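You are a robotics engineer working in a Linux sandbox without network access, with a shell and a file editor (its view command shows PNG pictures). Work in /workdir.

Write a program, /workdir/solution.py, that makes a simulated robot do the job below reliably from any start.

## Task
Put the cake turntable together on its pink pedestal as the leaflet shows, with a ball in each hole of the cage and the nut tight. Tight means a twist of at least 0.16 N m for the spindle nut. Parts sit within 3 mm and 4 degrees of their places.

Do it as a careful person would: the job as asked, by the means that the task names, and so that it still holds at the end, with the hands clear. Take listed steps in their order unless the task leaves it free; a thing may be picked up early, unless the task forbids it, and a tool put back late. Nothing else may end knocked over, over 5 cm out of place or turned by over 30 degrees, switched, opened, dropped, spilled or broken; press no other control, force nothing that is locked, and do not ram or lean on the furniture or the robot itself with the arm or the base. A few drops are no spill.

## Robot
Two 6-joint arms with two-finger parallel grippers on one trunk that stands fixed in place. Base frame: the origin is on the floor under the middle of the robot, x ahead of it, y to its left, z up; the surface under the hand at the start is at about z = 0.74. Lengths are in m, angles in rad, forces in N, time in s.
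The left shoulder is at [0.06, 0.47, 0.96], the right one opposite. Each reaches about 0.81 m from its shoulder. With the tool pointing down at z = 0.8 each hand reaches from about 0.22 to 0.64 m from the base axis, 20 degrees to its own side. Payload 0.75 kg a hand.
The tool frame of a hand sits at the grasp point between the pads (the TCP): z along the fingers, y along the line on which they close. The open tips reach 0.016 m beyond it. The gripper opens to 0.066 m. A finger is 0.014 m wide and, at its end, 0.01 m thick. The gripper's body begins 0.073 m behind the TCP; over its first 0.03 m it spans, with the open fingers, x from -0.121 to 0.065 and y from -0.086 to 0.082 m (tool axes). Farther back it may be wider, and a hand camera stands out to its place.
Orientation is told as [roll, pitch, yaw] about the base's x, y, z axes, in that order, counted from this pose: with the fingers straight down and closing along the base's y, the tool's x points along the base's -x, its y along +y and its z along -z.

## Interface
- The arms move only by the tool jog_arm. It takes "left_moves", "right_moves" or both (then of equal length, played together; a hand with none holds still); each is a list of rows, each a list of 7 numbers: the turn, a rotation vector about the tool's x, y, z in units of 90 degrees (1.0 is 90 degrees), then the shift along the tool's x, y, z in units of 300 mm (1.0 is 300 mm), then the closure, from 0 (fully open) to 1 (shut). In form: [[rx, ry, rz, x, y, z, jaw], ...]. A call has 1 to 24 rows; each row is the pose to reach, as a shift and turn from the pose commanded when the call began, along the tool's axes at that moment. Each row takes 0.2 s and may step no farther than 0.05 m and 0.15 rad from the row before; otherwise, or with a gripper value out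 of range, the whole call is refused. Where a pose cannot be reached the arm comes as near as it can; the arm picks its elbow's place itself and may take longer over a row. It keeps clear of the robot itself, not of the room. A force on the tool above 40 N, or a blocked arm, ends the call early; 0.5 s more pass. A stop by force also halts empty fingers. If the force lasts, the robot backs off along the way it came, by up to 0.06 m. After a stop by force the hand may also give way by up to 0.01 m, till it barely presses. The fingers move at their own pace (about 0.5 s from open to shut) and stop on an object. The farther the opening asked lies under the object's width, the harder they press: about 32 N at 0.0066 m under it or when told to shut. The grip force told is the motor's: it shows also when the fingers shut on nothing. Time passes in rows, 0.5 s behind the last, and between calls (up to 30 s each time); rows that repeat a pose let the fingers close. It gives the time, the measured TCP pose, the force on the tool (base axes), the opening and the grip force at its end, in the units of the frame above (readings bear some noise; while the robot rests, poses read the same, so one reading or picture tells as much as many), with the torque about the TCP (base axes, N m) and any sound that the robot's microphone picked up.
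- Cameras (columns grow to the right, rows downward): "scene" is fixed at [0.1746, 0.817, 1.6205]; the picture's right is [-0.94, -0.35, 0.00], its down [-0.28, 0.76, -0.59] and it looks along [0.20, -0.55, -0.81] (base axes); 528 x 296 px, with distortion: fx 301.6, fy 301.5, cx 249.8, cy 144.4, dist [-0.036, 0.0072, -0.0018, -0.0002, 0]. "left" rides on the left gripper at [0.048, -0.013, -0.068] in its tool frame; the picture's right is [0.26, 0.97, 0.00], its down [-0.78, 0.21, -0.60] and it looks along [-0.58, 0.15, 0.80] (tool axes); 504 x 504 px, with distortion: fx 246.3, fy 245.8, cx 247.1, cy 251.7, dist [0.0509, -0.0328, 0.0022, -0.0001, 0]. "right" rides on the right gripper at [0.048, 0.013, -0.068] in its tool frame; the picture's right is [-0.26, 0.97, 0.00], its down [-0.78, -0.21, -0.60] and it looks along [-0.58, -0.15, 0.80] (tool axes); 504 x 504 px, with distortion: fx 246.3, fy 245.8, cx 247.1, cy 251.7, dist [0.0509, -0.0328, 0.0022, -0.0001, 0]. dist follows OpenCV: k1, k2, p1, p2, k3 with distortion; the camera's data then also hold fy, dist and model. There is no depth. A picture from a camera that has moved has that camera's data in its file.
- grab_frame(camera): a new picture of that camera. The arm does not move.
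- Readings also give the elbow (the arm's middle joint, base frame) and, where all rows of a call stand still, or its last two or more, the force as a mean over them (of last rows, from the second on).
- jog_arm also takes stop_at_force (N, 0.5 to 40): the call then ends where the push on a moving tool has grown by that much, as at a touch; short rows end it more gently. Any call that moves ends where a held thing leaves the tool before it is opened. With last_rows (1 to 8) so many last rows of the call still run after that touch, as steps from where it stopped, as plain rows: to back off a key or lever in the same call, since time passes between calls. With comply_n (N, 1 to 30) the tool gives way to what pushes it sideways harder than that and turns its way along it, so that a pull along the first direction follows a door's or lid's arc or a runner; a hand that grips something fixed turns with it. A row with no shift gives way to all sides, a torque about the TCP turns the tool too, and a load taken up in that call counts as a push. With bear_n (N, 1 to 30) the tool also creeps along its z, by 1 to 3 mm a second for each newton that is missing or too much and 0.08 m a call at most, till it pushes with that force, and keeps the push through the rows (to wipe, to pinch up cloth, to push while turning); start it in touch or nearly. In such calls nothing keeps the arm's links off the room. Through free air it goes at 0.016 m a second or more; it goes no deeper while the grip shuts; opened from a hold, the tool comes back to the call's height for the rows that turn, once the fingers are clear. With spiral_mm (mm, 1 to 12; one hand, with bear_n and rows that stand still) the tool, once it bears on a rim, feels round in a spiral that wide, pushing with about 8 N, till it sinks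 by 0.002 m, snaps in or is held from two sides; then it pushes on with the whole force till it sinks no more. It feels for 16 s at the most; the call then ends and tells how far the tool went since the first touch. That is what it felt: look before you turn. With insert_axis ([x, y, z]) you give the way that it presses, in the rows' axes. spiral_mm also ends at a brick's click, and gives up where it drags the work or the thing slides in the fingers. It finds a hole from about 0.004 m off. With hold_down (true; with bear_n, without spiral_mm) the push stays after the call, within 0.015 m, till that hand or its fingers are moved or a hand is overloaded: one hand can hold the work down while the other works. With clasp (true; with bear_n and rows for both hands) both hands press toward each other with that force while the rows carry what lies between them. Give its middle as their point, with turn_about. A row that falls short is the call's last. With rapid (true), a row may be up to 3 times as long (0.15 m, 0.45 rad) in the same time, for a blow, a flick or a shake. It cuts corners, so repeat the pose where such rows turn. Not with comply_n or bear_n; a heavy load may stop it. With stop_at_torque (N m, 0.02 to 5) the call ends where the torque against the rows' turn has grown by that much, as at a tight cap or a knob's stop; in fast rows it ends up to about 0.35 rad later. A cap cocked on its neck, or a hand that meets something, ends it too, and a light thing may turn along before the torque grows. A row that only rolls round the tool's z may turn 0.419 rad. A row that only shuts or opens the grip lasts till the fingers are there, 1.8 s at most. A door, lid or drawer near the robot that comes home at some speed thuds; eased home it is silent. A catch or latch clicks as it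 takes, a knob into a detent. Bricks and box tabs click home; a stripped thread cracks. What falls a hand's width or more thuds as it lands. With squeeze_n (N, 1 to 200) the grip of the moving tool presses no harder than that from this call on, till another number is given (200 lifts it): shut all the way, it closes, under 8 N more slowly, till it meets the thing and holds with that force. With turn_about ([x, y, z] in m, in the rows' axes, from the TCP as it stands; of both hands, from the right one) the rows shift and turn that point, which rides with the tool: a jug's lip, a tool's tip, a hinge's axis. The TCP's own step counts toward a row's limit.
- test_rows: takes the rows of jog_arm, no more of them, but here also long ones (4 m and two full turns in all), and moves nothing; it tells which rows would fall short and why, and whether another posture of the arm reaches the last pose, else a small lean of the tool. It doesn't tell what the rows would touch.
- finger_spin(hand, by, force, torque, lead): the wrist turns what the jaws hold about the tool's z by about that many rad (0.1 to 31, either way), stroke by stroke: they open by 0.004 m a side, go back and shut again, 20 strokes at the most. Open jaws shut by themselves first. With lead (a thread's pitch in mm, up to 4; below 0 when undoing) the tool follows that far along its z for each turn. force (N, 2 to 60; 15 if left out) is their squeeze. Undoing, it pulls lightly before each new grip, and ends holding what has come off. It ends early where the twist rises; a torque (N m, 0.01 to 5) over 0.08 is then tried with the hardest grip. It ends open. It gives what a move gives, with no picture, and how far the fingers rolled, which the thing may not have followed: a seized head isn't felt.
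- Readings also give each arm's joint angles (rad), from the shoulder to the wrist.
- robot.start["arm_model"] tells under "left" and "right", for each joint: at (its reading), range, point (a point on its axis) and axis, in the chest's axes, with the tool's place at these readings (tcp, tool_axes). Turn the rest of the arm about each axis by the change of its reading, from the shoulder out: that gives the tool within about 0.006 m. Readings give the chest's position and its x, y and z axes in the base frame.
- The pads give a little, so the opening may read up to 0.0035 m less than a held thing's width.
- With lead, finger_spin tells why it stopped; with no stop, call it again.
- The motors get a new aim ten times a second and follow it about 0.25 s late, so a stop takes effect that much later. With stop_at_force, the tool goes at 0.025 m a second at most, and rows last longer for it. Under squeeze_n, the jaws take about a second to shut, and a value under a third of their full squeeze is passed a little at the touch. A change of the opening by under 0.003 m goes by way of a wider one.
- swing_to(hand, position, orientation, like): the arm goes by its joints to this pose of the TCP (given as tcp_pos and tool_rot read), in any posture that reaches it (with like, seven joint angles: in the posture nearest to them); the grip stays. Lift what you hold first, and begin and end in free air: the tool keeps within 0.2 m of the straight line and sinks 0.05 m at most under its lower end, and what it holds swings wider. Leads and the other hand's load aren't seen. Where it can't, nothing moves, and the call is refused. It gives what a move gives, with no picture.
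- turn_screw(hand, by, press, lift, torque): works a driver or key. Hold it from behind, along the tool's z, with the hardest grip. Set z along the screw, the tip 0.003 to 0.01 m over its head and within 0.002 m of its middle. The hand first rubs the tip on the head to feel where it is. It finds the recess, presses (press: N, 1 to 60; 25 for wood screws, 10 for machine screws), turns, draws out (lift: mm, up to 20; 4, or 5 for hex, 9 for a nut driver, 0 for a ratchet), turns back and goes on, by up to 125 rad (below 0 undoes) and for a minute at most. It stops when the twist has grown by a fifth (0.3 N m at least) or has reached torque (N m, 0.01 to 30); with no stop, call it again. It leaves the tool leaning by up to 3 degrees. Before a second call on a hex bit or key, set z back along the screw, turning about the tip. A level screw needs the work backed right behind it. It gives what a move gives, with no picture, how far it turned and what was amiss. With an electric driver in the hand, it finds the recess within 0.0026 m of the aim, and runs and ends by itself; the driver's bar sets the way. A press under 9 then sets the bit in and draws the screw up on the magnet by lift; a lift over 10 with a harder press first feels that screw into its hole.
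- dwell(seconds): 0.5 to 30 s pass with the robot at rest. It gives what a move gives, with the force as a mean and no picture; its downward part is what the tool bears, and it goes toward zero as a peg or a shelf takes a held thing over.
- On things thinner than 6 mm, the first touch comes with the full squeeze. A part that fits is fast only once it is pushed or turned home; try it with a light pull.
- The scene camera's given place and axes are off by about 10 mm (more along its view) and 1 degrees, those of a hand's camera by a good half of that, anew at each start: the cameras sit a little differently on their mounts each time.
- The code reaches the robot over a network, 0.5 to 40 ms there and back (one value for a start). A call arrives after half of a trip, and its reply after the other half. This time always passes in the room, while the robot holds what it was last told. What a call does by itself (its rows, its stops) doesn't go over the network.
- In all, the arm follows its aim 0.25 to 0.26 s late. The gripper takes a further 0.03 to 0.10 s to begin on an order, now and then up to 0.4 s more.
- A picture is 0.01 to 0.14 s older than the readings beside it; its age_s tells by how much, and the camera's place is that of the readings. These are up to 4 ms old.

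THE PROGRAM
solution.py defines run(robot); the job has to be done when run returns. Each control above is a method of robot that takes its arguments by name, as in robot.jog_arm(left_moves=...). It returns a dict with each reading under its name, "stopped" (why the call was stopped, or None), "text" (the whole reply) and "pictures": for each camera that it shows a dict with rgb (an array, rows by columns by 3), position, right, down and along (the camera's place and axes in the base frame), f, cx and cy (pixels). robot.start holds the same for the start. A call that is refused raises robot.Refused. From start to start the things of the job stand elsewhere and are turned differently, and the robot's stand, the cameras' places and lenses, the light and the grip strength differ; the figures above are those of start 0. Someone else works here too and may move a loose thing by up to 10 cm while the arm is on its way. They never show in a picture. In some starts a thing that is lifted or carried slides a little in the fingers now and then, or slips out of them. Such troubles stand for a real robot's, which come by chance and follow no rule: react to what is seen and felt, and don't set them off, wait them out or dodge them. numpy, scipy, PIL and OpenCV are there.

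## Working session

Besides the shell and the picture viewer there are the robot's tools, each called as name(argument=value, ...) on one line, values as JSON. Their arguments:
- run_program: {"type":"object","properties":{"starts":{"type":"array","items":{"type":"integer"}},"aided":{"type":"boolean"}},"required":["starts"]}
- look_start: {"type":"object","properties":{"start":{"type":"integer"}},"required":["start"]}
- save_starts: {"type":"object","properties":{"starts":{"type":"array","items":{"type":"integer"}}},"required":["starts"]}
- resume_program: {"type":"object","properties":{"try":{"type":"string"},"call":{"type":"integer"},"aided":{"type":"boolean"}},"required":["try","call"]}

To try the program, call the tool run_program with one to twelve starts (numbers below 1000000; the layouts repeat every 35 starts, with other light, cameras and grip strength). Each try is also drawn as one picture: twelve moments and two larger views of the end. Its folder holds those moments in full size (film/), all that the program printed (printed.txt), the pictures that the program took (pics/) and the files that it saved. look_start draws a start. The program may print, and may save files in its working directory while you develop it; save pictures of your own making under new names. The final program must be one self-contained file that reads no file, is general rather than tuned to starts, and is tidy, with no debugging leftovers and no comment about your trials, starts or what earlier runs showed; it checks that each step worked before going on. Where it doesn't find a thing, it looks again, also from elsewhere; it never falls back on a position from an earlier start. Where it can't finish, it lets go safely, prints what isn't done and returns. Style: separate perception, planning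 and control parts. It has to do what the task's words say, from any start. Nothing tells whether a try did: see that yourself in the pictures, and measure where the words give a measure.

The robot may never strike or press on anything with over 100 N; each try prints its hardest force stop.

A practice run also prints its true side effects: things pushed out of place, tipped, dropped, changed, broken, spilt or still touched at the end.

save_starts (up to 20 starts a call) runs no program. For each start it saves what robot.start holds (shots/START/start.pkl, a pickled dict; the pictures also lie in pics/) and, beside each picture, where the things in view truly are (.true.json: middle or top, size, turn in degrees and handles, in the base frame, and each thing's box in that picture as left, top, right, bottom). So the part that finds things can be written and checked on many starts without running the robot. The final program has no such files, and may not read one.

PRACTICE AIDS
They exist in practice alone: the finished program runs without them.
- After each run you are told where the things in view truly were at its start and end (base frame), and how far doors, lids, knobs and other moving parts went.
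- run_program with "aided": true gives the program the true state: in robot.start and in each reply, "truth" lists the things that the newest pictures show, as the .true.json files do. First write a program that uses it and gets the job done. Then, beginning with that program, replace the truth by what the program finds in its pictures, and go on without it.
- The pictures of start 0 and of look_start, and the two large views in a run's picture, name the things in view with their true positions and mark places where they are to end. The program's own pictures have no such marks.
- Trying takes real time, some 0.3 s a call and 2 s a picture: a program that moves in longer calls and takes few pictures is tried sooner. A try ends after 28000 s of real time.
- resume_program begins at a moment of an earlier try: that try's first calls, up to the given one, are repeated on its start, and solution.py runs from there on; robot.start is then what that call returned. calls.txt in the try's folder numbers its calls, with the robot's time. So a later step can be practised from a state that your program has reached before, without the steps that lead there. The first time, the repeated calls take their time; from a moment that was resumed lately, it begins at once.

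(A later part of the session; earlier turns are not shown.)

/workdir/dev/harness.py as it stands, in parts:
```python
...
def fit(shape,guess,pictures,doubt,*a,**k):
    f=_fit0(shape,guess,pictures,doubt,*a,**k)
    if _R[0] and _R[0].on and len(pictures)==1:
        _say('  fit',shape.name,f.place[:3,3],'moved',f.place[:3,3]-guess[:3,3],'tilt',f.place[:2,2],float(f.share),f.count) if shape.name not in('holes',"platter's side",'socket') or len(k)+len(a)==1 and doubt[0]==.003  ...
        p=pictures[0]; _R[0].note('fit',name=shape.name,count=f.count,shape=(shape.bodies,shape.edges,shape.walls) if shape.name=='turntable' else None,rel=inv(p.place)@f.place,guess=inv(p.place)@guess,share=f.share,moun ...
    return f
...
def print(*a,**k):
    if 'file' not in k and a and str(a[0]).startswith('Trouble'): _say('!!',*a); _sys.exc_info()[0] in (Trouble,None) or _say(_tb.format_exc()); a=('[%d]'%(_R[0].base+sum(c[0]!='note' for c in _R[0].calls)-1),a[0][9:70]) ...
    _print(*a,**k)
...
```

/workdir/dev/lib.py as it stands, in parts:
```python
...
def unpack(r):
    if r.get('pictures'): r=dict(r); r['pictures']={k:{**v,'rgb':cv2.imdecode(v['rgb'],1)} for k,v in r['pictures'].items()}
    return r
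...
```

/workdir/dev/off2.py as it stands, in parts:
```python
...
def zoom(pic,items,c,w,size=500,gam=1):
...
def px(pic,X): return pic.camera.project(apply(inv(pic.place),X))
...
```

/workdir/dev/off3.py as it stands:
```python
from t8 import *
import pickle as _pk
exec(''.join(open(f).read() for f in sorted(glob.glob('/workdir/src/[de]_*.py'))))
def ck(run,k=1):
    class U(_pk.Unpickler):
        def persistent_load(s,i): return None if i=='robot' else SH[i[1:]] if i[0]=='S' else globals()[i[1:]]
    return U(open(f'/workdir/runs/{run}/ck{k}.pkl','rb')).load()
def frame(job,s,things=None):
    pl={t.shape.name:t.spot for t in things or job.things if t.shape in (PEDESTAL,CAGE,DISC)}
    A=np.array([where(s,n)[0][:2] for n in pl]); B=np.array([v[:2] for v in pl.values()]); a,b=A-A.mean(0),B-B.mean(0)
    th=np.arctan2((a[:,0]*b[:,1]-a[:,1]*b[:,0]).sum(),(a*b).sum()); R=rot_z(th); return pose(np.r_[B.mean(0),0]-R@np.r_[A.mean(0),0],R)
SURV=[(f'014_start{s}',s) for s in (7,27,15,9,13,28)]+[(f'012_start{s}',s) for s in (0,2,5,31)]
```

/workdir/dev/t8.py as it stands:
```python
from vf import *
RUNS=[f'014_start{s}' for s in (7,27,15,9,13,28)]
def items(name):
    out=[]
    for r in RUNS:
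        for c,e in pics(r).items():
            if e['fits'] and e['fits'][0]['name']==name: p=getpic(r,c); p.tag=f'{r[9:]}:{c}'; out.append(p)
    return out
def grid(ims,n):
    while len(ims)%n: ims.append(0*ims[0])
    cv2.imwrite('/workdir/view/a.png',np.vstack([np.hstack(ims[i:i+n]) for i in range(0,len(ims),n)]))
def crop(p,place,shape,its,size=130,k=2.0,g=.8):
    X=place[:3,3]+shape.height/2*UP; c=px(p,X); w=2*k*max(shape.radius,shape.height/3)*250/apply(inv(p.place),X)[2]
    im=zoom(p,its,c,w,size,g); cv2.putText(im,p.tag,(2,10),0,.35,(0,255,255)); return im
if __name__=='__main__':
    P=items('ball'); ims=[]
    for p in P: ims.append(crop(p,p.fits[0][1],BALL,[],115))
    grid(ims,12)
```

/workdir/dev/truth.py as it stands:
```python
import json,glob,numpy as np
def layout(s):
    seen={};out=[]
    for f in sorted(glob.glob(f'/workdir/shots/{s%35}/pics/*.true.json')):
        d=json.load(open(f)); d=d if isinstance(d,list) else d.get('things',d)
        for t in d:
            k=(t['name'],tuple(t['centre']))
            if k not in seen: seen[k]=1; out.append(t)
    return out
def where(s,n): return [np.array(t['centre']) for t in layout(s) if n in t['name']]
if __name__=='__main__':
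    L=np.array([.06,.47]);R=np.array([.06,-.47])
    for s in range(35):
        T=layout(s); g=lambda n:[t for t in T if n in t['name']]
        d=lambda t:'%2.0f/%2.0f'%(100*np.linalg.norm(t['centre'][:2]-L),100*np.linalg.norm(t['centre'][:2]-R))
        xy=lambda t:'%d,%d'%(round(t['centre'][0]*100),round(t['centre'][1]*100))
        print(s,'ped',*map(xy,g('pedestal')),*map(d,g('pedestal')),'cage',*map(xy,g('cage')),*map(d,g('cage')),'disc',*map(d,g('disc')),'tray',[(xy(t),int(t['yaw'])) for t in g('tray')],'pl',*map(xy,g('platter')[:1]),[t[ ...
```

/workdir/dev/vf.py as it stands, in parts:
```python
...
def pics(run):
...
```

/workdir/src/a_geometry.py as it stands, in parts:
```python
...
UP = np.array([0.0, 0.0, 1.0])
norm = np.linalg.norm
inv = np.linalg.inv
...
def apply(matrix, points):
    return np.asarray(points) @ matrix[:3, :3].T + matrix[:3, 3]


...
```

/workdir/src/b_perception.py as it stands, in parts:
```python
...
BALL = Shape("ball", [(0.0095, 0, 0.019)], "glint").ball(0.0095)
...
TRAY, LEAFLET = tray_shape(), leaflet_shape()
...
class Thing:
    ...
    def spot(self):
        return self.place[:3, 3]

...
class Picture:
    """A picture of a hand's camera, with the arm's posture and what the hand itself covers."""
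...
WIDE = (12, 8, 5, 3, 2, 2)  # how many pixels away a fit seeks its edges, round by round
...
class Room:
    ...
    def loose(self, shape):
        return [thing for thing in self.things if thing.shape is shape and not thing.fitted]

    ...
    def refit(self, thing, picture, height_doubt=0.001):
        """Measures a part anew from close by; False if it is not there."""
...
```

```bash
cd /workdir; awk '/STEP 5/,0' runs/026_start103/dev.txt | grep -v "fit holes" | cut -c1-130 | head -48; awk '/STEP 5/,0' runs/026_start75/dev.txt | grep -v "fit holes" | cut -c1-130 | head -42
```

```text
163 STEP 5 ball 3
164   l move [320.0, 500.0, 970.0] lean 0.00 miss [-0.2, -1.8, 2.1] w 34.4 
166   r move [281.7, -41.0, 812.5] lean 0.00 miss [0.3, 0.8, 0.8] w 34.0 
168   r move [284.3, -40.1, 782.5] lean 0.00 miss [-0.4, 0.2, 0.7] w 34.0 
170   r move [286.6, -40.5, 766.2] lean 0.00 miss [0.7, -0.2, 1.1] w 34.4 
171   r move [286.6, -40.5, 758.0] lean 0.00 miss [1.5, 1.3, 9.7] w 35.8 
171 !! Trouble: the fingers met something beside the ball.
172   r move [286.6, -40.5, 798.0] lean 0.00 miss [-0.1, -1.7, -0.2] w 34.2 
173   r move [285.5, -39.5, 812.5] lean 0.00 miss [0.3, 1.4, 0.1] w 34.2 
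175   r move [281.5, -38.0, 782.5] lean 0.00 miss [-0.1, 0.0, 1.4] w 34.2 
177   r move [281.8, -39.1, 766.2] lean 0.00 miss [-1.8, -0.9, 1.3] w 33.8 
178   r move [281.8, -39.1, 758.0] lean 0.00 miss [0.5, -0.6, 1.0] w 33.8 
179   r jaw 0 w 20.8 26.7 
180   r move [281.8, -39.1, 798.0] lean 0.00 miss [1.3, -5.8, -11.3] w 20.8 
181   r move [350.0, -29.6, 798.0] lean 0.00 miss [-34.9, 8.0, -8.2] w 20.8 
182   fit ball [313.9, -19.1, 771.8] moved [-0.6, 1.2, 0.5] tilt [41.0, 25.1] 0.304 7
182   held ball NONE
183   r move [350.0, -29.6, 775.0] lean 0.00 miss [-36.7, 12.2, -7.6] w 20.4 
184   r move [350.0, -29.6, 767.0] lean 0.00 miss [-36.5, 12.6, -4.8] w 20.5 
185 !! Trouble: the right arm stopped short (stopped in row 5 (right hand): the arm was blocked (hand on something outside); the c
186   r move [312.8, -15.4, 800.9] lean 0.03 miss [-32.2, 6.5, -6.7] w 20.4 
188   r move [281.8, -39.1, 798.0] lean 0.00 miss [-6.2, -0.3, -6.8] w 20.7 
189   r move [281.8, -39.1, 758.0] lean 0.00 miss [-4.9, 0.4, 3.4] w 20.7 
190   r jaw 0.034 w 33.8 0.1 
191   r move [281.8, -39.1, 798.0] lean 0.00 miss [1.4, -2.8, -1.0] w 34.6 
192   r move [282.8, -40.1, 812.5] lean 0.00 miss [1.4, 2.7, 1.9] w 34.6 
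194   r move [277.1, -40.9, 782.5] lean 0.00 miss [-0.2, 0.0, 0.1] w 34.6 
196   r move [277.0, -42.5, 766.2] lean 0.00 miss [-0.8, 1.0, 0.1] w 34.6 
197   r move [277.0, -42.5, 758.0] lean 0.00 miss [-2.4, -1.5, -0.8] w 34.6 
198   r move [277.0, -42.5, 774.0] lean 0.00 miss [-0.5, -2.8, -2.7] w 34.6 
199   r move [277.0, -42.5, 764.0] lean 0.00 miss [1.9, 0.1, 3.7] w 34.6 
200   r move [277.0, -42.5, 758.0] lean 0.00 miss [2.2, 0.8, 9.3] w 35.4 
200 !! Trouble: the fingers met something beside the ball.
201   r move [277.0, -42.5, 798.0] lean 0.00 miss [-0.0, -1.1, -1.5] w 34.8 
203   r move [320.0, -500.0, 970.0] lean 0.00 miss [-0.6, -1.4, -1.6] w 34.8 
205   l move [276.9, -42.7, 812.5] lean 0.00 miss [0.6, -3.4, 1.0] w 34.4 
207   l move [277.3, -43.9, 782.5] lean 0.00 miss [-0.1, -2.2, 1.1] w 34.4 
209   l move [276.3, -44.1, 766.2] lean 0.00 miss [0.2, -0.4, 1.2] w 34.4 
210   l move [276.3, -44.1, 758.0] lean 0.00 miss [0.5, -1.1, 9.3] w 35.1 
210 !! Trouble: the fingers met something beside the ball.
211   l move [276.3, -44.1, 798.0] lean 0.00 miss [0.4, -0.9, -0.0] w 34.1 
212   l move [276.3, -44.1, 812.5] lean 0.00 miss [0.1, -0.2, -2.4] w 34.1 
214   l move [276.9, -43.7, 782.5] lean 0.00 miss [-0.6, -1.1, -0.0] w 34.1 
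216   l move [276.8, -44.3, 766.2] lean 0.00 miss [-0.6, 0.9, 1.4] w 34.4 
217   l move [276.8, -44.3, 758.0] lean 0.00 miss [-0.3, -2.3, 9.3] w 35.5 
217 !! Trouble: the fingers met something beside the ball.
218   l move [276.8, -44.3, 798.0] lean 0.00 miss [-1.0, -0.5, -2.0] w 34.0 
219   l move [276.8, -44.3, 812.5] lean 0.00 miss [-1.0, -0.6, -1.8] w 34.0 
136 STEP 5 ball 3
137   l move [320.0, 500.0, 970.0] lean 0.00 miss [0.4, -0.6, 1.2] w 34.0 
138   r move [278.1, -100.3, 812.5] lean 0.00 miss [-1.2, -1.0, -1.0] w 34.1 
140   r move [280.5, -100.5, 782.5] lean 0.00 miss [-1.8, 0.5, -0.2] w 34.1 
142   r move [280.6, -100.3, 766.2] lean 0.00 miss [-0.2, -1.8, 2.0] w 33.5 
143   r move [280.6, -100.3, 758.0] lean 0.00 miss [1.8, 3.2, 9.1] w 33.0 
143 !! Trouble: the fingers met something beside the ball.
144   r move [280.6, -100.3, 798.0] lean 0.00 miss [-0.7, -2.6, -1.2] w 33.9 
145   r move [279.6, -99.3, 812.5] lean 0.00 miss [0.9, 0.6, 0.0] w 33.9 
147   r move [278.0, -99.2, 782.5] lean 0.00 miss [-0.3, -1.4, 0.3] w 33.9 
149   r move [277.6, -100.1, 766.2] lean 0.00 miss [-0.2, 0.5, -1.2] w 33.9 
150   r move [277.6, -100.1, 758.0] lean 0.00 miss [-0.6, -0.2, 1.8] w 33.6 
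151   r jaw 0 w 20.2 33.2 
152   r move [277.6, -100.1, 798.0] lean 0.00 miss [1.1, -4.1, -6.3] w 20.3 
153   r move [330.3, 40.7, 794.8] lean 0.00 miss [-3.6, -2.5, -5.8] w 20.7 
154   fit ball [329.2, 36.2, 770.8] moved [1.2, -0.5, 0.5] tilt [3.8, 13.6] 0.44 11
154   held ball NONE
155   r move [330.3, 40.7, 771.8] lean 0.00 miss [-3.3, -1.2, -5.0] w 20.2 
156   r move [330.3, 40.7, 763.8] lean 0.00 miss [-2.1, 0.3, -0.8] w 20.2 
157   r move [330.3, 40.7, 758.8] lean 0.00 miss [-3.2, -0.1, 1.9] w 20.8 
158   r jaw 0.034 w 33.7 0.1 
159   r move [330.3, 40.7, 803.8] lean 0.00 miss [-2.4, -0.8, -2.3] w 33.7 
161   r move [320.0, -500.0, 970.0] lean 0.00 miss [-1.6, -1.5, -1.3] w 33.7 
163   l move [330.5, 39.2, 812.5] lean 0.00 miss [-0.4, -2.4, 2.2] w 34.0 
165   l move [329.6, 40.6, 782.5] lean 0.00 miss [0.4, -1.0, 1.0] w 34.0 
167   l move [328.5, 41.8, 766.2] lean 0.00 miss [0.4, 0.2, 0.9] w 34.0 
168   l move [328.5, 41.8, 758.0] lean 0.00 miss [-0.0, -0.7, 8.8] w 34.0 
168 !! Trouble: the fingers met something beside the ball.
169   l move [328.5, 41.8, 798.0] lean 0.00 miss [-1.2, 0.2, -2.0] w 34.0 
170   l move [328.5, 41.8, 812.5] lean 0.00 miss [-1.4, 0.6, -1.6] w 34.0 
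172   l move [328.4, 41.7, 782.5] lean 0.00 miss [0.2, 0.8, -0.5] w 34.0 
174   l move [326.6, 44.1, 766.2] lean 0.00 miss [1.4, -0.6, 0.3] w 34.0 
175   l move [326.6, 44.1, 758.0] lean 0.00 miss [1.8, -1.0, 8.3] w 34.0 
175 !! Trouble: the fingers met something beside the ball.
176   l move [326.6, 44.1, 798.0] lean 0.00 miss [-1.2, 1.7, -3.2] w 34.0 
177   l move [326.6, 44.1, 812.5] lean 0.00 miss [-0.2, 0.4, 0.3] w 34.0 
179   l move [327.9, 41.9, 782.5] lean 0.00 miss [0.7, -0.4, 2.3] w 34.0 
181   l move [328.5, 41.7, 766.2] lean 0.00 miss [1.4, -2.2, 1.9] w 34.0 
182   l move [328.5, 41.7, 758.0] lean 0.00 miss [2.2, -2.6, 8.5] w 34.0 
182 !! Trouble: the fingers met something beside the ball.
183   l move [328.5, 41.7, 798.0] lean 0.00 miss [-1.0, 2.0, -2.6] w 34.1 
184   l move [328.5, 41.7, 812.5] lean 0.00 miss [1.3, -1.8, 2.2] w 34.1 
```

```bash
cd /workdir/dev && export OMP_NUM_THREADS=1 OPENBLAS_NUM_THREADS=1 && SZ=450 NC=3 python3 vf.py 026_start103:169:504:-.8 026_start103:176:504:-.8 026_start103:182:504:-.8 026_start75:141:504:-.8 026_start75:148:504:-.8 026_start75:154:504:-.8
```

```text
(no output)
```

View /workdir/view/a.png

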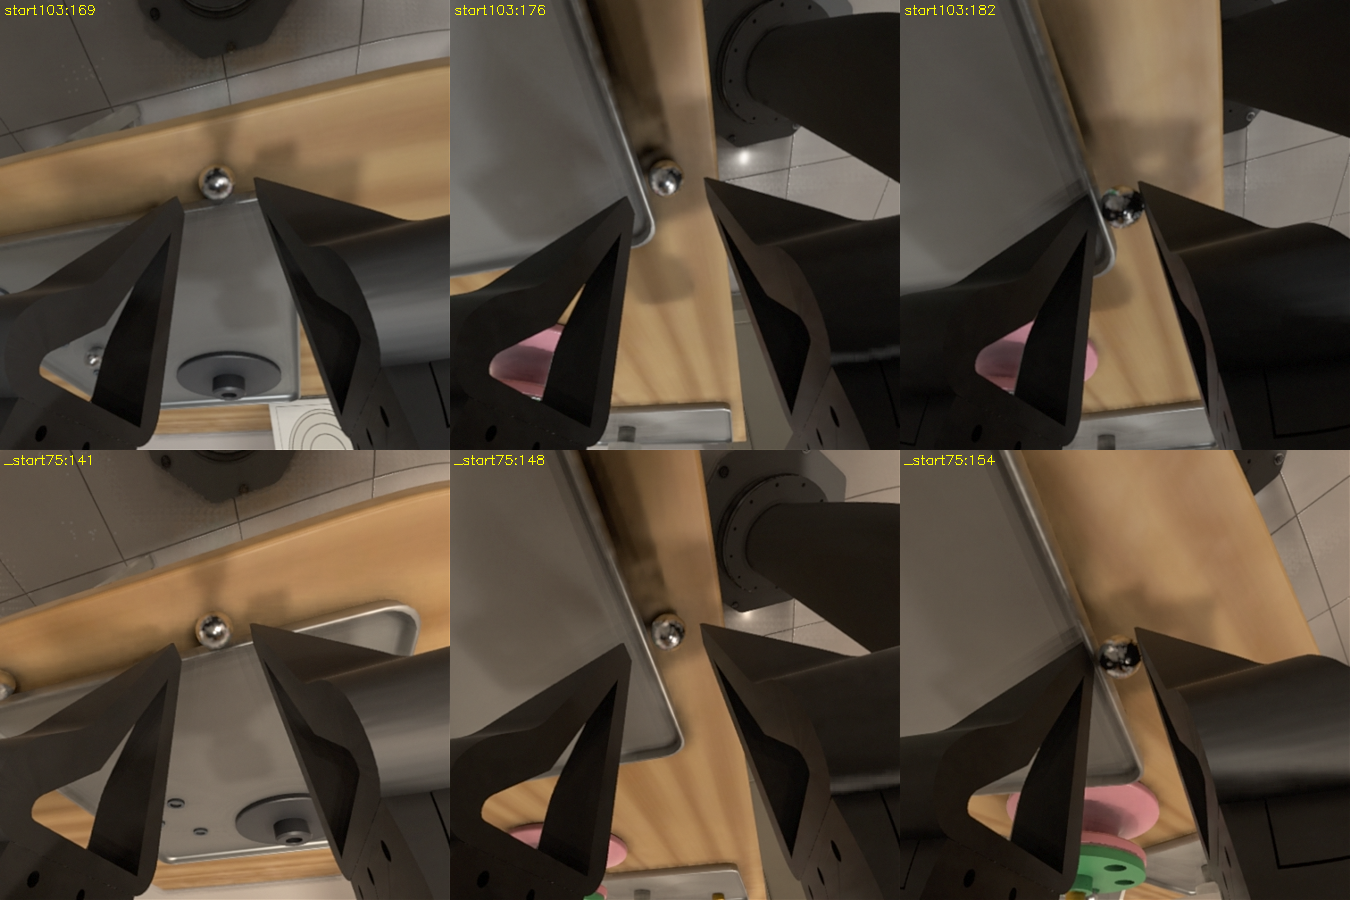

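```bash
cd /workdir/dev && export OMP_NUM_THREADS=1 OPENBLAS_NUM_THREADS=1 && cat > t30.py <<'EOF'
from off3 import *
import vf,re
def pic(run,job,n):
    e=vf.pics(run)[n]; arm=job.hands.left if e['hand']=='left' else job.hands.right
    return Picture(arm.camera,vf.unpack(e['shot'])['pictures'][e['hand']],e['last'][e['hand']+'_width'])
if __name__=='__main__':
  ims=[]
  for run,k,ns,g in (('026_start103',5,(167,169,174,176),(.282,-.041)),('026_start75',5,(139,141,146,148),(.278,-.100))):
    job=ck(run,k); b=min(job.room.loose(BALL),key=lambda t:norm(t.spot[:2]-g)); tray=min(job.room.loose(TRAY),key=lambda t:norm(t.spot-b.spot))
    print(b.spot.round(4),apply(inv(tray.place),b.spot).round(4))
    for n in ns:
        p=pic(run,job,n); job.room.refit(b,p)
        f=fit(TRAY,tray.place,[p],[.004,.004,1e-4,1e-4,1e-4,.01],WIDE); print(n,b.spot.round(4),'tray',(f.place-tray.place)[:3,3].round(4),round(f.share,2),f.count,apply(inv(f.place),b.spot).round(4))
        ims.append(vf.zoom(p,[(BALL,b.place,(0,255,0)),(TRAY,f.place,(0,0,255))],vf.px(p,b.spot+.0095*UP),110,330,.8))
  cv2.imwrite('/workdir/view/a.png',np.vstack([np.hstack(ims[:4]),np.hstack(ims[4:])]))
EOF
python3 t30.py
```

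```text
[ 0.28 -0.04  0.74] [-0.18  0.1   0.  ]
167 [ 0.28 -0.04  0.74] tray [ 0. -0. -0.] 0.76 37 [-0.18  0.1   0.  ]
169 [ 0.29 -0.04  0.74] tray [ 0. -0. -0.] 0.78 32 [-0.18  0.1   0.  ]
174 [ 0.28 -0.04  0.74] tray [0. 0. 0.] 0.89 8 [-0.18  0.1   0.  ]
176 [ 0.28 -0.04  0.74] tray [0. 0. 0.] 0.89 8 [-0.18  0.1   0.  ]
[ 0.28 -0.1   0.74] [-0.18  0.04  0.  ]
139 [ 0.28 -0.1   0.74] tray [ 0.  0. -0.] 0.67 28 [-0.18  0.04  0.  ]
141 [ 0.28 -0.1   0.74] tray [-0.  0. -0.] 0.77 23 [-0.18  0.04  0.  ]
146 [ 0.28 -0.1   0.74] tray [0. 0. 0.] 0.94 17 [-0.18  0.04  0.  ]
148 [ 0.28 -0.1   0.74] tray [0. 0. 0.] 0.83 15 [-0.18  0.04  0.  ]
```

View /workdir/view/a.png

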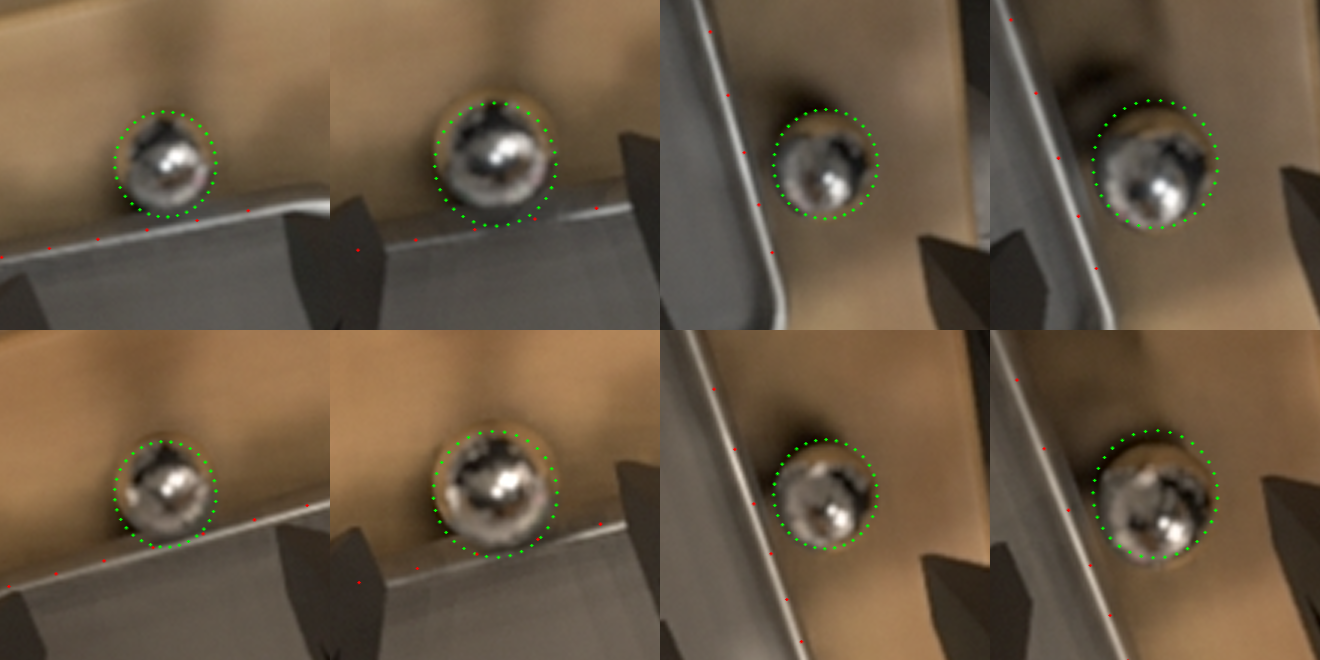

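```bash
cd /workdir && grep -h "jaw 0 w" runs/02[46]_*/dev.txt | awk '{print int($6*2)/2}' | sort -n | uniq -c | tr '\n' ';'; echo; sed -n 1,22p runs/026_start100/dev.txt | cut -c1-110;  awk '$1>=44 && $1<=85' runs/026_start100/dev.txt | cut -c1-140; sed -n 1,20p runs/026_start94/dev.txt | cut -c1-100; python3 -c "
import sys; sys.path.insert(0,'dev')
from truth import *
print(where(94,'nut'),where(94,'platter'))"
```

```text
      2 0;      2 13.5;      2 14;      5 16;     56 16.5;    136 17;     10 17.5;      2 20;      2 20.5;      2 21;      2 22.5;      1 24;      1 24.5;     23 26;     80 26.5;     35 27;     10 27.5;      7 28;      7 38.5;     17 39;      2 39.5;
0 STEP 0 finding the parts
39 cpu 64.282
39 pedestal [386.5, 140.9, 740.1]
39 disc [539.4, -89.7, 742.3]
39 cage [380.0, -88.1, 744.2]
39 leaflet [647.6, 164.2, 740.0]
39 tray [459.8, -143.2, 740.0]
39 tray [456.4, 465.4, 740.0]
39 platter [499.6, 466.4, 770.0]
39 bush [346.8, 554.1, 744.0]
39 nut [523.5, 246.6, 740.0]
39 post [501.4, 465.5, 744.0]
39 ball [267.1, -216.9, 740.0]
39 ball [401.7, 50.7, 740.0]
39 ball [329.7, -323.4, 740.0]
39 ball [684.6, -192.7, 740.0]
39 ball [564.6, 128.3, 740.0]
39 STEP 1 the bush
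40   l move [349.7, 555.0, 845.2] lean 0.00 miss [-1.0, -0.0, -1.7] w 39.9 
41   fit bush [346.6, 555.6, 743.6] moved [-0.3, -0.3, -0.4] tilt [-3.5, -1.3] 1.0 50
42   l move [349.4, 556.4, 814.8] lean 0.00 miss [-0.1, 0.1, -0.7] w 39.9 
43   fit bush [346.9, 555.9, 743.6] moved [-0.3, -0.3, -0.0] tilt [-2.8, -0.7] 0.96 48
44   l move [349.8, 556.8, 792.1] lean 0.00 miss [-0.3, 0.5, -0.5] w 39.9 
45   l move [349.8, 556.8, 780.8] lean 0.00 miss [-0.7, 0.1, -0.5] w 39.9 
46   l jaw 0 w 16.6 28.1 
47   l move [349.8, 556.8, 820.8] lean 0.00 miss [-0.0, 0.8, 1.6] w 16.6 
49   r move [320.0, -500.0, 970.0] lean 0.00 miss [-2.5, -0.5, -0.0] w 65.9 
50 !! Trouble: the left arm stopped short (stopped in row 7 (left hand): the held thing left the tool; the commanded pose is now the measure
52   l move [329.3, 581.4, 947.3] lean 0.18 miss [1.0, 0.5, 2.2] w 0.0 
54   l move [348.1, 557.4, 950.0] lean 0.00 miss [-0.9, 0.3, -1.9] w 0.0 
56   l move [345.8, 527.1, 947.3] lean 0.18 miss [1.0, 0.4, 1.9] w 0.0 
58   l move [350.5, 554.8, 845.2] lean 0.00 miss [-0.9, -0.0, -1.4] w 40.0 
59   fit bush [347.7, 554.6, 743.6] moved [-0.3, -0.3, -0.4] tilt [-3.2, -0.8] 1.0 50
60   l move [350.6, 555.4, 814.8] lean 0.00 miss [-0.3, -0.4, -0.3] w 40.0 
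61   fit bush [348.0, 554.8, 743.5] moved [-0.3, -0.2, -0.1] tilt [-0.5, -3.0] 0.96 48
62   l move [350.9, 555.7, 792.0] lean 0.00 miss [-0.3, 0.7, -0.4] w 40.0 
63   l move [350.9, 555.7, 780.7] lean 0.00 miss [-1.2, 0.5, -1.5] w 40.0 
64   l jaw 0 w 16.8 27.9 
65   l move [350.9, 555.7, 820.7] lean 0.00 miss [-0.3, 0.0, 2.1] w 16.8 
66   l move [388.0, 139.7, 914.8] lean 0.01 miss [-1.3, 1.8, -0.9] w 16.8 
67   fit bush [386.0, 142.2, 878.9] moved [1.0, -0.4, 0.1] tilt [21.0, -2.2] 0.864 19
67   held bush [0.8, 0.4, 35.6] [-6.2, 6.6, -1000.0] at [386.0, 142.2, 878.9] [21.0, -2.2]
67   fit turntable [386.3, 140.7, 740.6] moved [-0.2, -0.2, 0.5] tilt [1.6, 0.9] 0.812 104
68   l move [386.3, 139.9, 897.2] lean 0.01 miss [0.4, 0.2, -0.6] w 16.8 
69   fit bush [386.4, 140.9, 861.0] moved [0.1, -0.0, -0.1] tilt [-0.4, -1.8] 0.955 21
69   held bush [0.6, 0.5, 35.7] [-7.3, 6.1, -1000.0] at [386.4, 140.9, 861.0] [-0.4, -1.8]
69   fit turntable [386.3, 140.9, 740.7] moved [-0.1, 0.1, 0.1] tilt [3.3, 0.1] 0.814 92
70   l move [386.4, 140.1, 890.4] lean 0.01 miss [0.1, 0.3, -1.3] w 16.8 
71   l move [386.4, 140.1, 887.4] lean 0.01 miss [-0.9, -0.0, 0.7] w 16.8 
72   l move [386.4, 140.1, 880.4] lean 0.01 miss [0.5, -0.2, 0.2] w 16.8 
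73   l move [386.4, 140.1, 874.4] lean 0.01 miss [0.1, 0.2, -0.1] w 16.8 
74   l move [386.4, 140.1, 868.4] lean 0.01 miss [0.9, -0.1, 1.4] w 16.8 
75   l move [386.4, 140.1, 862.4] lean 0.01 miss [0.8, -0.1, 0.8] w 16.8 
76   l move [386.4, 140.1, 856.4] lean 0.01 miss [1.5, -0.3, 1.3] w 16.8 
77   l move [386.4, 140.1, 850.4] lean 0.01 miss [1.3, -0.0, 0.4] w 16.8 
78   l move [386.4, 140.1, 844.4] lean 0.01 miss [1.3, -0.1, 1.1] w 16.8 
79   l move [386.4, 140.1, 838.4] lean 0.01 miss [1.8, -0.1, 3.1] w 16.8 
80   l move [386.4, 140.1, 829.2] lean 0.01 miss [2.0, -0.4, 3.1] w 16.8 
81   l jaw 0.04 w 39.8 0.1 
82   l move [386.4, 140.1, 874.2] lean 0.01 miss [-0.7, 1.1, 0.1] w 39.8 
83   fit turntable [386.5, 141.1, 741.0] moved [-0.1, 0.3, 0.3] tilt [3.5, 0.3] 0.828 96
83   fit bush [386.6, 141.5, 792.8] moved [-0.3, 0.3, -2.5] tilt [-10.4, -3.8] 0.735 25
83 cpu 3.895
83 STEP 2 the cage
84   l move [379.0, -86.4, 824.1] lean 0.32 miss [-0.0, -0.6, 1.8] w 47.8 
85   fit cage [376.4, -88.9, 744.3] moved [-3.5, -0.9, 0.1] tilt [8.4, -0.9] 0.989 87
0 STEP 0 finding the parts
45 cpu 62.522
45 pedestal [370.9, 229.0, 740.0]
45 platter [380.9, 489.3, 744.4]
45 disc [541.8, 10.5, 743.7]
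45 cage [376.2, -3.2, 743.0]
45 leaflet [660.2, 221.2, 740.0]
45 tray [461.6, -44.4, 740.0]
45 tray [449.4, 575.5, 740.0]
45 bush [348.2, 652.5, 744.0]
45 post [494.4, 575.9, 744.0]
45 ball [558.7, -229.8, 740.0]
45 ball [380.1, -213.6, 740.0]
45 ball [561.9, 122.9, 740.0]
45 ball [520.9, 226.6, 740.0]
45 ball [587.4, -124.2, 744.0]
45 ball [563.0, -84.9, 744.0]
45 STEP 1 the bush
46   l move [350.7, 654.1, 845.2] lean 0.00 miss [-0.2, -0.5, -1.6] w 39.7 
47   fit bush [347.4, 650.3, 743.3] moved [-0.1, -0.3, -0.7] tilt [-5.2, -1.2] 0.94 47
[] [array([0.38 , 0.488, 0.763]), array([0.448, 0.576, 0.772])]
```

```bash
cd /workdir/dev && export OMP_NUM_THREADS=1 OPENBLAS_NUM_THREADS=1 && python3 - <<'EOF'
import vf
for r in ('026_start94','026_start100'): print([(n,e['hand'][0]) for n,e in vf.pics(r).items() if (330<n<352 if '94' in r else 280<n<303)])
EOF
python3 - <<'EOF'
import cv2
im=cv2.imread('/workdir/runs/026_start94/film.png'); print(im.shape)
EOF
ls ../runs/026_start94/film | head -20
```

```text
[(331, 'l'), (333, 'l'), (335, 'l'), (337, 'l'), (339, 'l'), (341, 'l'), (343, 'r'), (345, 'r'), (348, 'r'), (350, 'r')]
[(281, 'l'), (284, 'l'), (286, 'l'), (288, 'l'), (290, 'l'), (292, 'l'), (294, 'r'), (296, 'r'), (299, 'r'), (301, 'r')]
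(1000, 1280, 3)
00_0s.png
01_42s.png
02_74s.png
03_114s.png
04_171s.png
05_215s.png
06_287s.png
07_362s.png
08_451s.png
09_569s.png
10_709s.png
11_865s.png
```

```bash
cd /workdir/dev && export OMP_NUM_THREADS=1 OPENBLAS_NUM_THREADS=1 && SZ=450 NC=3 python3 vf.py 026_start94:333:504:-.8 026_start94:335:504:-.8 026_start94:337:504:-.8 026_start100:294:504:-.8 026_start100:296:504:-.8 026_start100:299:504:-.8
```

```text
(no output)
```

View /workdir/view/a.png

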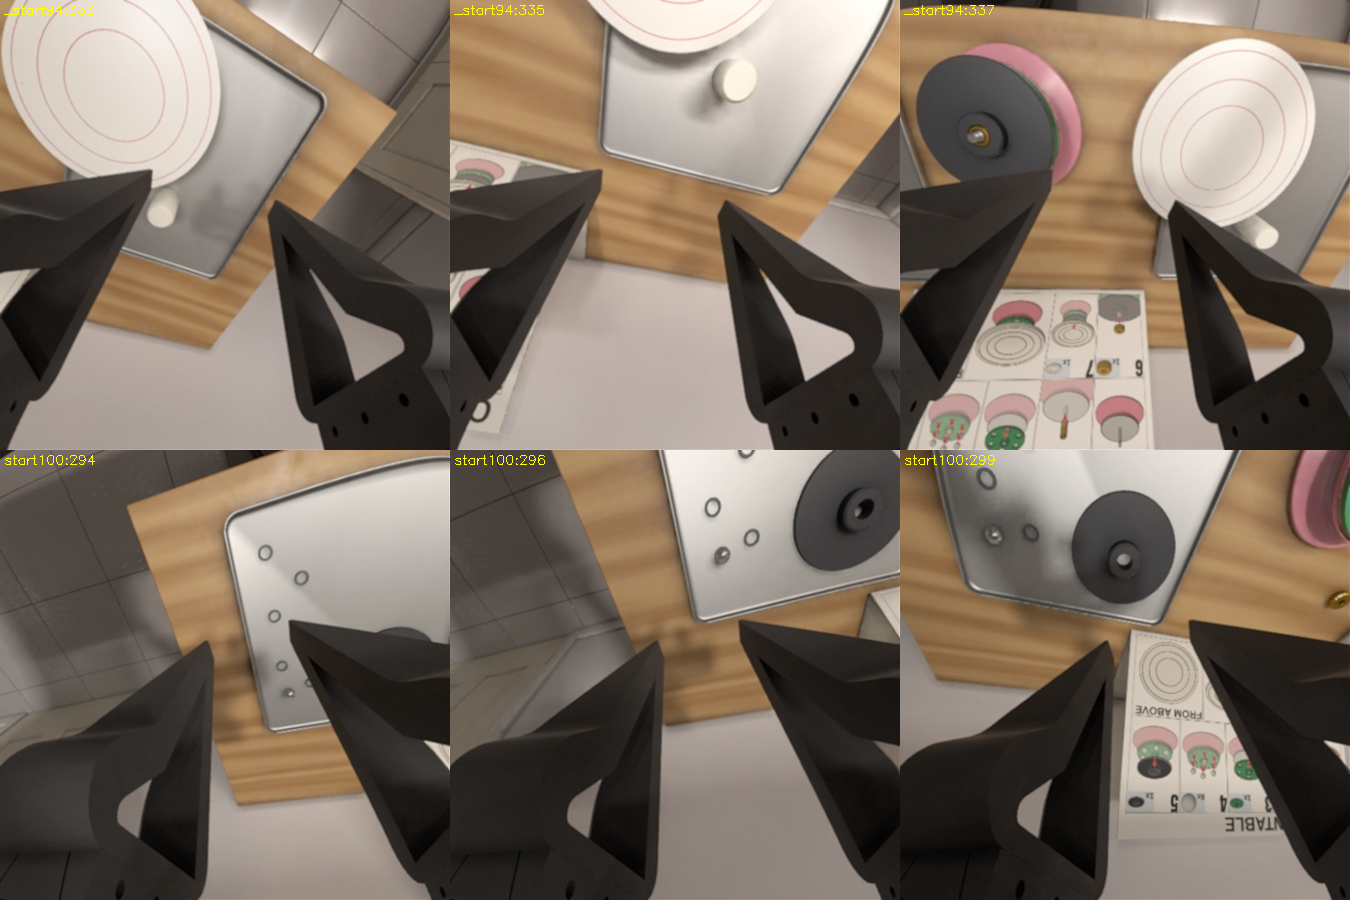

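```bash
cd /workdir/dev && export OMP_NUM_THREADS=1 OPENBLAS_NUM_THREADS=1 && python3 - <<'EOF'
import cv2,numpy as np
from truth import *
for s in range(35):
    L=layout(s); n=[t for t in L if t['name']=='spindle nut']; b=[t for t in L if t['name']=='brass bush']; p=[t for t in L if t['name']=='turntable platter'][0]
    d=lambda t:round(float(np.hypot(*(np.array(t[0]['centre'])-p['centre'])[:2])),3) if t else None
    print(s,d(n),d(b),len([t for t in L if t['name']=='steel ball']),end=' | ')
a=cv2.imread('/workdir/shots/24/pics/000_scene.png'); b=cv2.imread('/workdir/runs/026_start94/film/11_865s.png'); print(a.shape,b.shape)
cv2.imwrite('/workdir/view/a.png',np.vstack([cv2.resize(a,(1056,592),interpolation=cv2.INTER_CUBIC),cv2.resize(b,(1056,int(1056*b.shape[0]/b.shape[1])))]))
EOF
```

```text
0 0.181 0.236 6 | 1 0.219 0.343 6 | 2 0.53 0.362 6 | 3 0.18 0.2 6 | 4 0.303 0.268 6 | 5 0.169 0.22 6 | 6 0.154 0.209 5 | 7 0.15 0.402 6 | 8 0.19 0.245 6 | 9 0.176 0.207 6 | 10 0.255 0.28 6 | 11 0.241 0.207 6 | 12 0.145 0.264 6 | 13 0.397 0.184 6 | 14 0.198 0.304 6 | 15 0.332 0.399 6 | 16 0.176 0.339 6 | 17 0.247 0.331 6 | 18 0.295 None 6 | 19 0.193 0.318 6 | 20 0.247 0.181 6 | 21 0.409 0.326 6 | 22 0.464 0.294 6 | 23 0.434 0.425 6 | 24 None 0.163 6 | 25 0.308 0.366 6 | 26 None 0.186 6 | 27 0.293 0.474 6 | 28 0.161 0.183 6 | 29 0.276 0.145 6 | 30 0.22 0.179 6 | 31 0.328 0.181 6 | 32 0.444 0.338 6 | 33 None 0.162 6 | 34 0.459 0.202 6 | (296, 528, 3) (400, 640, 3)
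```

View /workdir/view/a.png

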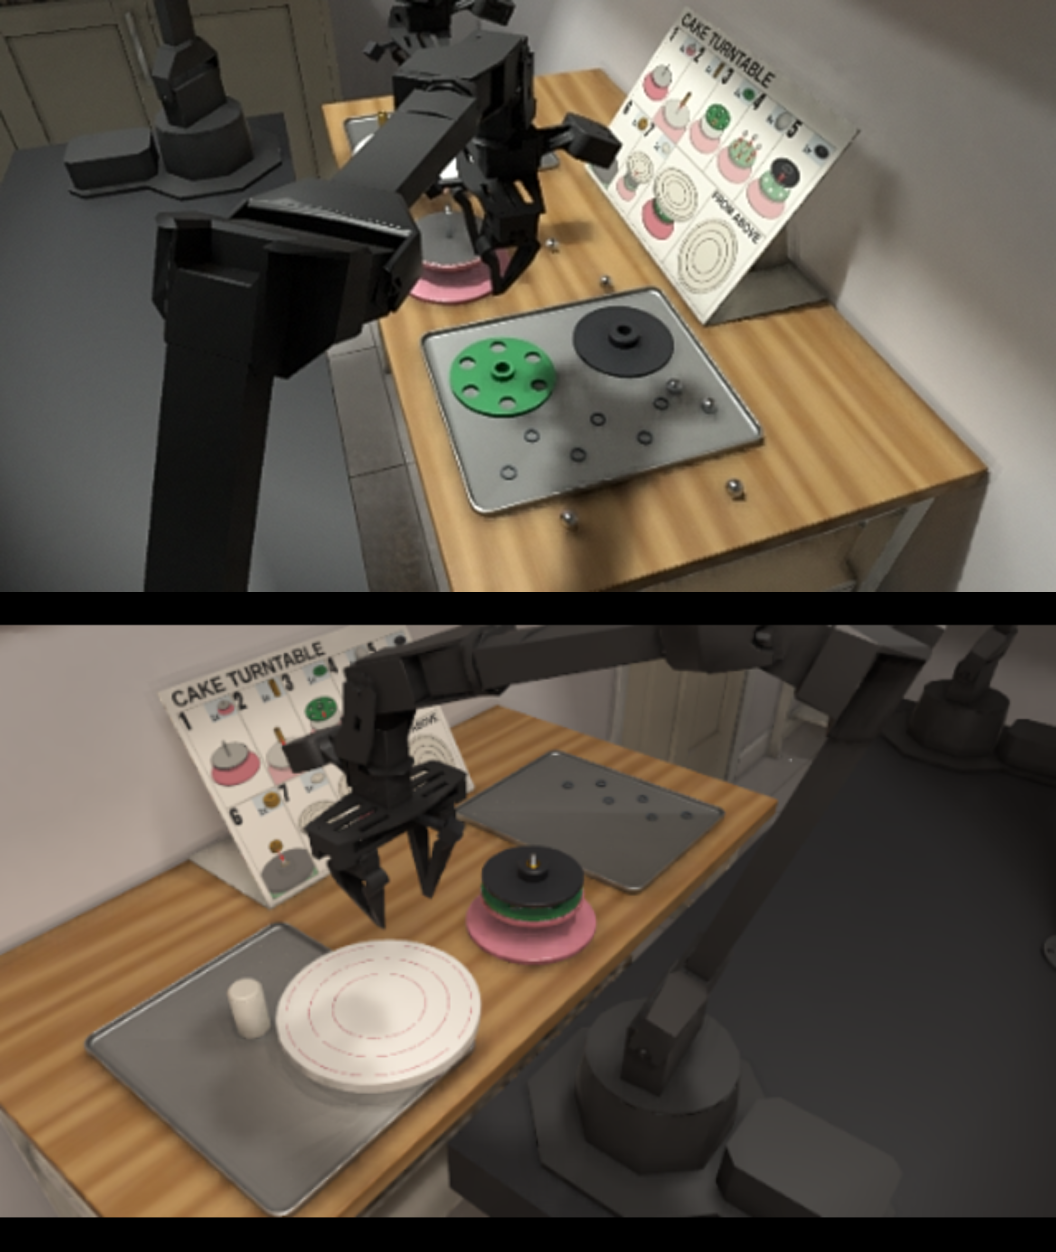

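```bash
cd /workdir; awk '$1>=138 && $1<=156' runs/026_start92/dev.txt | grep -v "fit holes"| cut -c1-200; echo; awk '$1>=600 && $1<=645' runs/026_start92/dev.txt | cut -c1-140;  echo; awk '$1>=615 && $1<=620' runs/026_start91/dev.txt | cut -c1-140; echo;  awk '/STEP 13/,0' runs/026_start96/dev.txt | cut -c1-140 | head -34 | tail -26
```

```text
139   l move [388.4, 323.4, 824.4] lean 0.00 miss [-0.0, 0.9, 0.1] w 17.1 
140   l move [388.4, 323.4, 819.4] lean 0.00 miss [0.3, 0.8, 0.2] w 17.1 
141   l jaw 0.034 w 34.2 0.1 
142   l move [388.4, 323.4, 864.4] lean 0.00 miss [-1.6, 1.2, 0.2] w 34.2 
143 STEP 5 ball 3
145   l move [575.0, 118.2, 812.9] lean 0.32 miss [0.3, 0.1, 1.6] w 34.2 
147   l move [578.4, 120.1, 782.9] lean 0.32 miss [0.7, -1.3, 2.3] w 34.2 
149   l move [578.8, 117.4, 766.6] lean 0.32 miss [1.8, 0.8, 0.3] w 34.2 
150 !! Trouble: the left arm stopped short (stopped in row 5 (left hand): the force on the tool passed its limit at 40 N (the readings are from after the stop); the commanded pose is now the measured 
151   l move [582.6, 114.1, 814.5] lean 0.33 miss [-1.5, 0.5, 2.3] w 34.2 
153   l move [578.8, 118.0, 813.1] lean 0.40 miss [-1.0, -0.6, -3.5] w 34.2 
155   l move [578.5, 120.9, 783.1] lean 0.40 miss [0.2, -1.5, 2.6] w 34.2 

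601   l move [346.3, 382.6, 908.4] lean 1.66 miss [-1.0, -2.6, -2.7] w 13.8 
602   held platter [3.2, -64.7, 80.5] [30.0, 947.9, 317.1] at [359.1, 296.2, 846.9] [59.6, -236.3]
602   fit turntable [359.9, 287.5, 736.5] moved [-2.3, 1.8, -4.8] tilt [-0.1, -7.4] 0.846 33
603   l move [343.6, 382.4, 896.4] lean 1.89 miss [-0.3, -0.2, -2.3] w 13.8 
604   l move [343.6, 382.4, 890.4] lean 1.89 miss [0.0, -1.3, -2.3] w 13.8 
605   held platter [3.0, -64.5, 80.6] [31.3, 948.2, 316.1] at [359.6, 286.2, 851.1] [2.3, -7.4]
605   fit turntable [359.5, 286.8, 736.5] moved [-0.4, -0.0, 0.0] tilt [5.6, -1.2] 0.882 30
606   l move [343.9, 382.3, 882.4] lean 1.89 miss [-1.3, -1.3, -0.3] w 13.8 
607   l move [343.9, 382.3, 874.4] lean 1.89 miss [0.5, -0.6, -1.3] w 13.8 
608   l move [343.9, 382.3, 870.4] lean 1.89 miss [0.2, -0.6, 0.3] w 13.8 
609   held platter [3.0, -64.6, 80.5] [30.7, 947.9, 317.1] at [359.7, 286.7, 833.7] [0.8, -4.5]
610   l move [343.9, 382.3, 862.4] lean 1.89 miss [-0.1, -0.1, 0.2] w 13.8 
611   l move [344.1, 381.1, 860.8] lean 1.85 miss [-0.5, 1.1, 0.5] w 13.8 
612   l move [344.2, 379.7, 860.8] lean 1.79 miss [0.1, 1.3, 3.7] w 13.8 
613   held platter [3.2, -64.4, 80.6] [31.1, 948.9, 314.1] at [360.3, 289.7, 818.9] [9.8, -93.5]
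614   l move [343.9, 381.7, 847.0] lean 1.60 miss [-0.5, 1.3, 3.8] w 13.9 
615   l jaw 0.038 w 38.0 0.0 
616   l move [338.4, 426.3, 847.0] lean 1.60 miss [0.3, 0.9, 3.3] w 38.0 
617   l move [338.4, 426.3, 907.0] lean 1.60 miss [0.3, 0.0, 0.7] w 38.0 
619   l move [360.1, 286.7, 1024.1] lean 0.00 miss [0.2, -0.4, 1.8] w 38.0 
620   fit platter [362.9, 285.7, 820.4] moved [2.8, -1.1, 5.3] tilt [-2.1, 7.0] 1.0 62
620 !! Trouble: the platter is not on its seat.
621   l move [362.9, 285.7, 1029.4] lean 0.00 miss [-0.7, 0.4, -0.3] w 38.0 
622   fit platter [363.0, 285.6, 820.1] moved [0.1, -0.1, -0.3] tilt [1.0, 7.1] 1.0 63
624   l move [349.8, 421.7, 912.9] lean 1.32 miss [0.5, -0.6, -0.7] w 66.1 
625   l move [349.8, 421.7, 892.9] lean 1.32 miss [0.3, -0.6, -1.0] w 66.1 
626   l move [349.8, 421.7, 882.9] lean 1.32 miss [1.9, 0.0, -1.0] w 66.1 
627   fit platter's side [360.7, 287.1, 816.2] moved [-2.3, 1.5, -3.8] tilt [6.1, -5.9] 0.92 277
628   l move [348.9, 407.5, 875.8] lean 1.32 miss [-0.7, 0.2, -0.1] w 66.1 
629   l move [352.2, 363.1, 864.4] lean 1.32 miss [-0.4, -0.2, 0.4] w 66.1 
630   l jaw 0 w 16.0 33.1 
632   l move [351.9, 368.0, 898.7] lean 1.77 miss [-1.1, -1.3, -0.1] w 13.8 
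633   held platter [2.4, -58.7, 77.5] [1.1, 965.9, 258.8] at [358.3, 279.6, 855.9] [10.1, -59.7]
634   l move [351.8, 376.5, 907.5] lean 1.83 miss [-0.8, -0.6, -0.9] w 13.7 
635   l move [355.6, 376.7, 907.5] lean 1.83 miss [-1.2, -0.6, -2.7] w 13.8 
636   held platter [2.4, -58.7, 77.4] [2.0, 965.8, 259.1] at [359.1, 286.6, 867.5] [7.9, -1.8]
636   fit turntable [358.8, 286.9, 736.5] moved [-1.3, 0.1, -0.0] tilt [8.3, -9.4] 0.897 26
637   l move [355.0, 375.9, 897.4] lean 1.83 miss [0.0, -0.9, -3.1] w 13.8 
638   l move [355.0, 375.9, 891.4] lean 1.83 miss [-0.8, -0.8, -1.7] w 13.8 
639   held platter [2.4, -58.9, 77.3] [1.4, 965.4, 260.9] at [358.5, 286.0, 851.8] [4.1, -10.8]
639   fit turntable [357.9, 286.5, 736.5] moved [-1.7, 0.5, 0.0] tilt [2.6, -1.2] 0.758 25
640   l move [353.6, 376.2, 883.5] lean 1.83 miss [0.8, -0.9, -0.8] w 13.8 
641   l move [353.6, 376.2, 875.5] lean 1.83 miss [-0.8, 0.3, -0.2] w 13.8 
642   l move [353.6, 376.2, 871.5] lean 1.83 miss [-0.1, 0.4, 0.6] w 13.8 
643   held platter [2.4, -59.0, 77.3] [0.9, 965.1, 261.9] at [357.5, 287.1, 834.5] [-0.5, -3.7]
644   l move [353.6, 376.3, 863.5] lean 1.84 miss [0.1, 0.5, 0.7] w 13.8 
645   l move [353.6, 376.3, 857.5] lean 1.84 miss [0.1, 0.4, -0.5] w 13.8 

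615   l move [437.5, 147.2, 849.7] lean 1.60 miss [0.9, 0.8, 1.5] w 37.6 
616   l move [437.5, 147.2, 909.7] lean 1.60 miss [0.2, 0.2, -3.8] w 37.6 
618   l move [553.8, 214.7, 1026.9] lean 0.07 miss [-0.2, 0.1, 0.5] w 37.6 
619   fit platter [567.7, 205.7, 824.5] moved [3.4, -3.6, 6.2] tilt [-8.7, 2.5] 0.831 59
619 !! Trouble: the platter is not on its seat.
620   l move [546.6, 216.6, 1031.8] lean 0.14 miss [0.5, 0.3, -2.6] w 37.6 

622   l move [313.5, 682.6, 790.1] lean 1.12 miss [-0.0, 0.3, 0.8] w 65.2 
623   l jaw 0 w 21.4 32.9 
625   l move [311.9, 684.8, 862.9] lean 1.75 miss [-0.6, -0.2, -1.0] w 13.8 
626   held platter [0.5, -67.0, 80.5] [-4.0, 940.0, 341.2] at [361.5, 609.6, 809.0] [97.7, -144.3]
627   l move [310.8, 691.1, 911.2] lean 1.92 miss [-0.6, -1.3, 0.0] w 13.8 
627 !! Trouble: there is no clear way for the hand.
627 !! Trouble: there is no clear way for the hand.
628   l move [311.9, 684.8, 862.9] lean 1.75 miss [0.2, 1.8, -3.0] w 13.8 
630   l move [313.5, 682.6, 790.1] lean 1.12 miss [-1.4, 5.0, 6.2] w 20.2 
631   l jaw 0.066 w 65.9 0.1 
632   l move [291.9, 714.6, 808.7] lean 1.12 miss [-0.0, -0.0, 0.5] w 65.9 
634   l move [367.6, 608.5, 951.7] lean 0.00 miss [-1.0, 0.5, 0.4] w 65.9 
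635   fit platter [366.8, 609.4, 742.9] moved [-0.8, 1.0, 0.2] tilt [12.7, 10.7] 0.97 65
637   l move [292.0, 714.1, 840.2] lean 1.12 miss [0.8, 1.2, -1.4] w 65.9 
638   l move [292.0, 714.1, 820.2] lean 1.12 miss [0.8, 1.5, -1.2] w 65.9 
639   l move [292.0, 714.1, 810.2] lean 1.12 miss [0.2, 0.6, 0.5] w 65.9 
640   fit platter's side [365.1, 609.8, 742.0] moved [-1.7, 0.4, -0.9] tilt [1.3, 10.5] 0.968 272
641   l move [298.5, 702.9, 801.5] lean 1.12 miss [-0.9, -0.8, -0.8] w 65.9 
642   l move [312.3, 682.5, 789.5] lean 1.12 miss [-0.6, 2.3, 1.6] w 65.6 
643   l jaw 0 w 21.4 32.8 
645   l move [309.6, 686.6, 858.7] lean 1.78 miss [0.2, 0.7, -0.9] w 13.7 
646   held platter [2.2, -67.3, 80.5] [-2.6, 939.0, 343.9] at [362.6, 612.4, 807.9] [79.5, -119.3]
647   l move [307.9, 690.6, 911.2] lean 1.92 miss [-1.6, -1.6, -1.8] w 13.7 
647 !! Trouble: there is no clear way for the hand.
647 !! Trouble: there is no clear way for the hand.
647 !! Trouble: there is no clear way for the hand.
```

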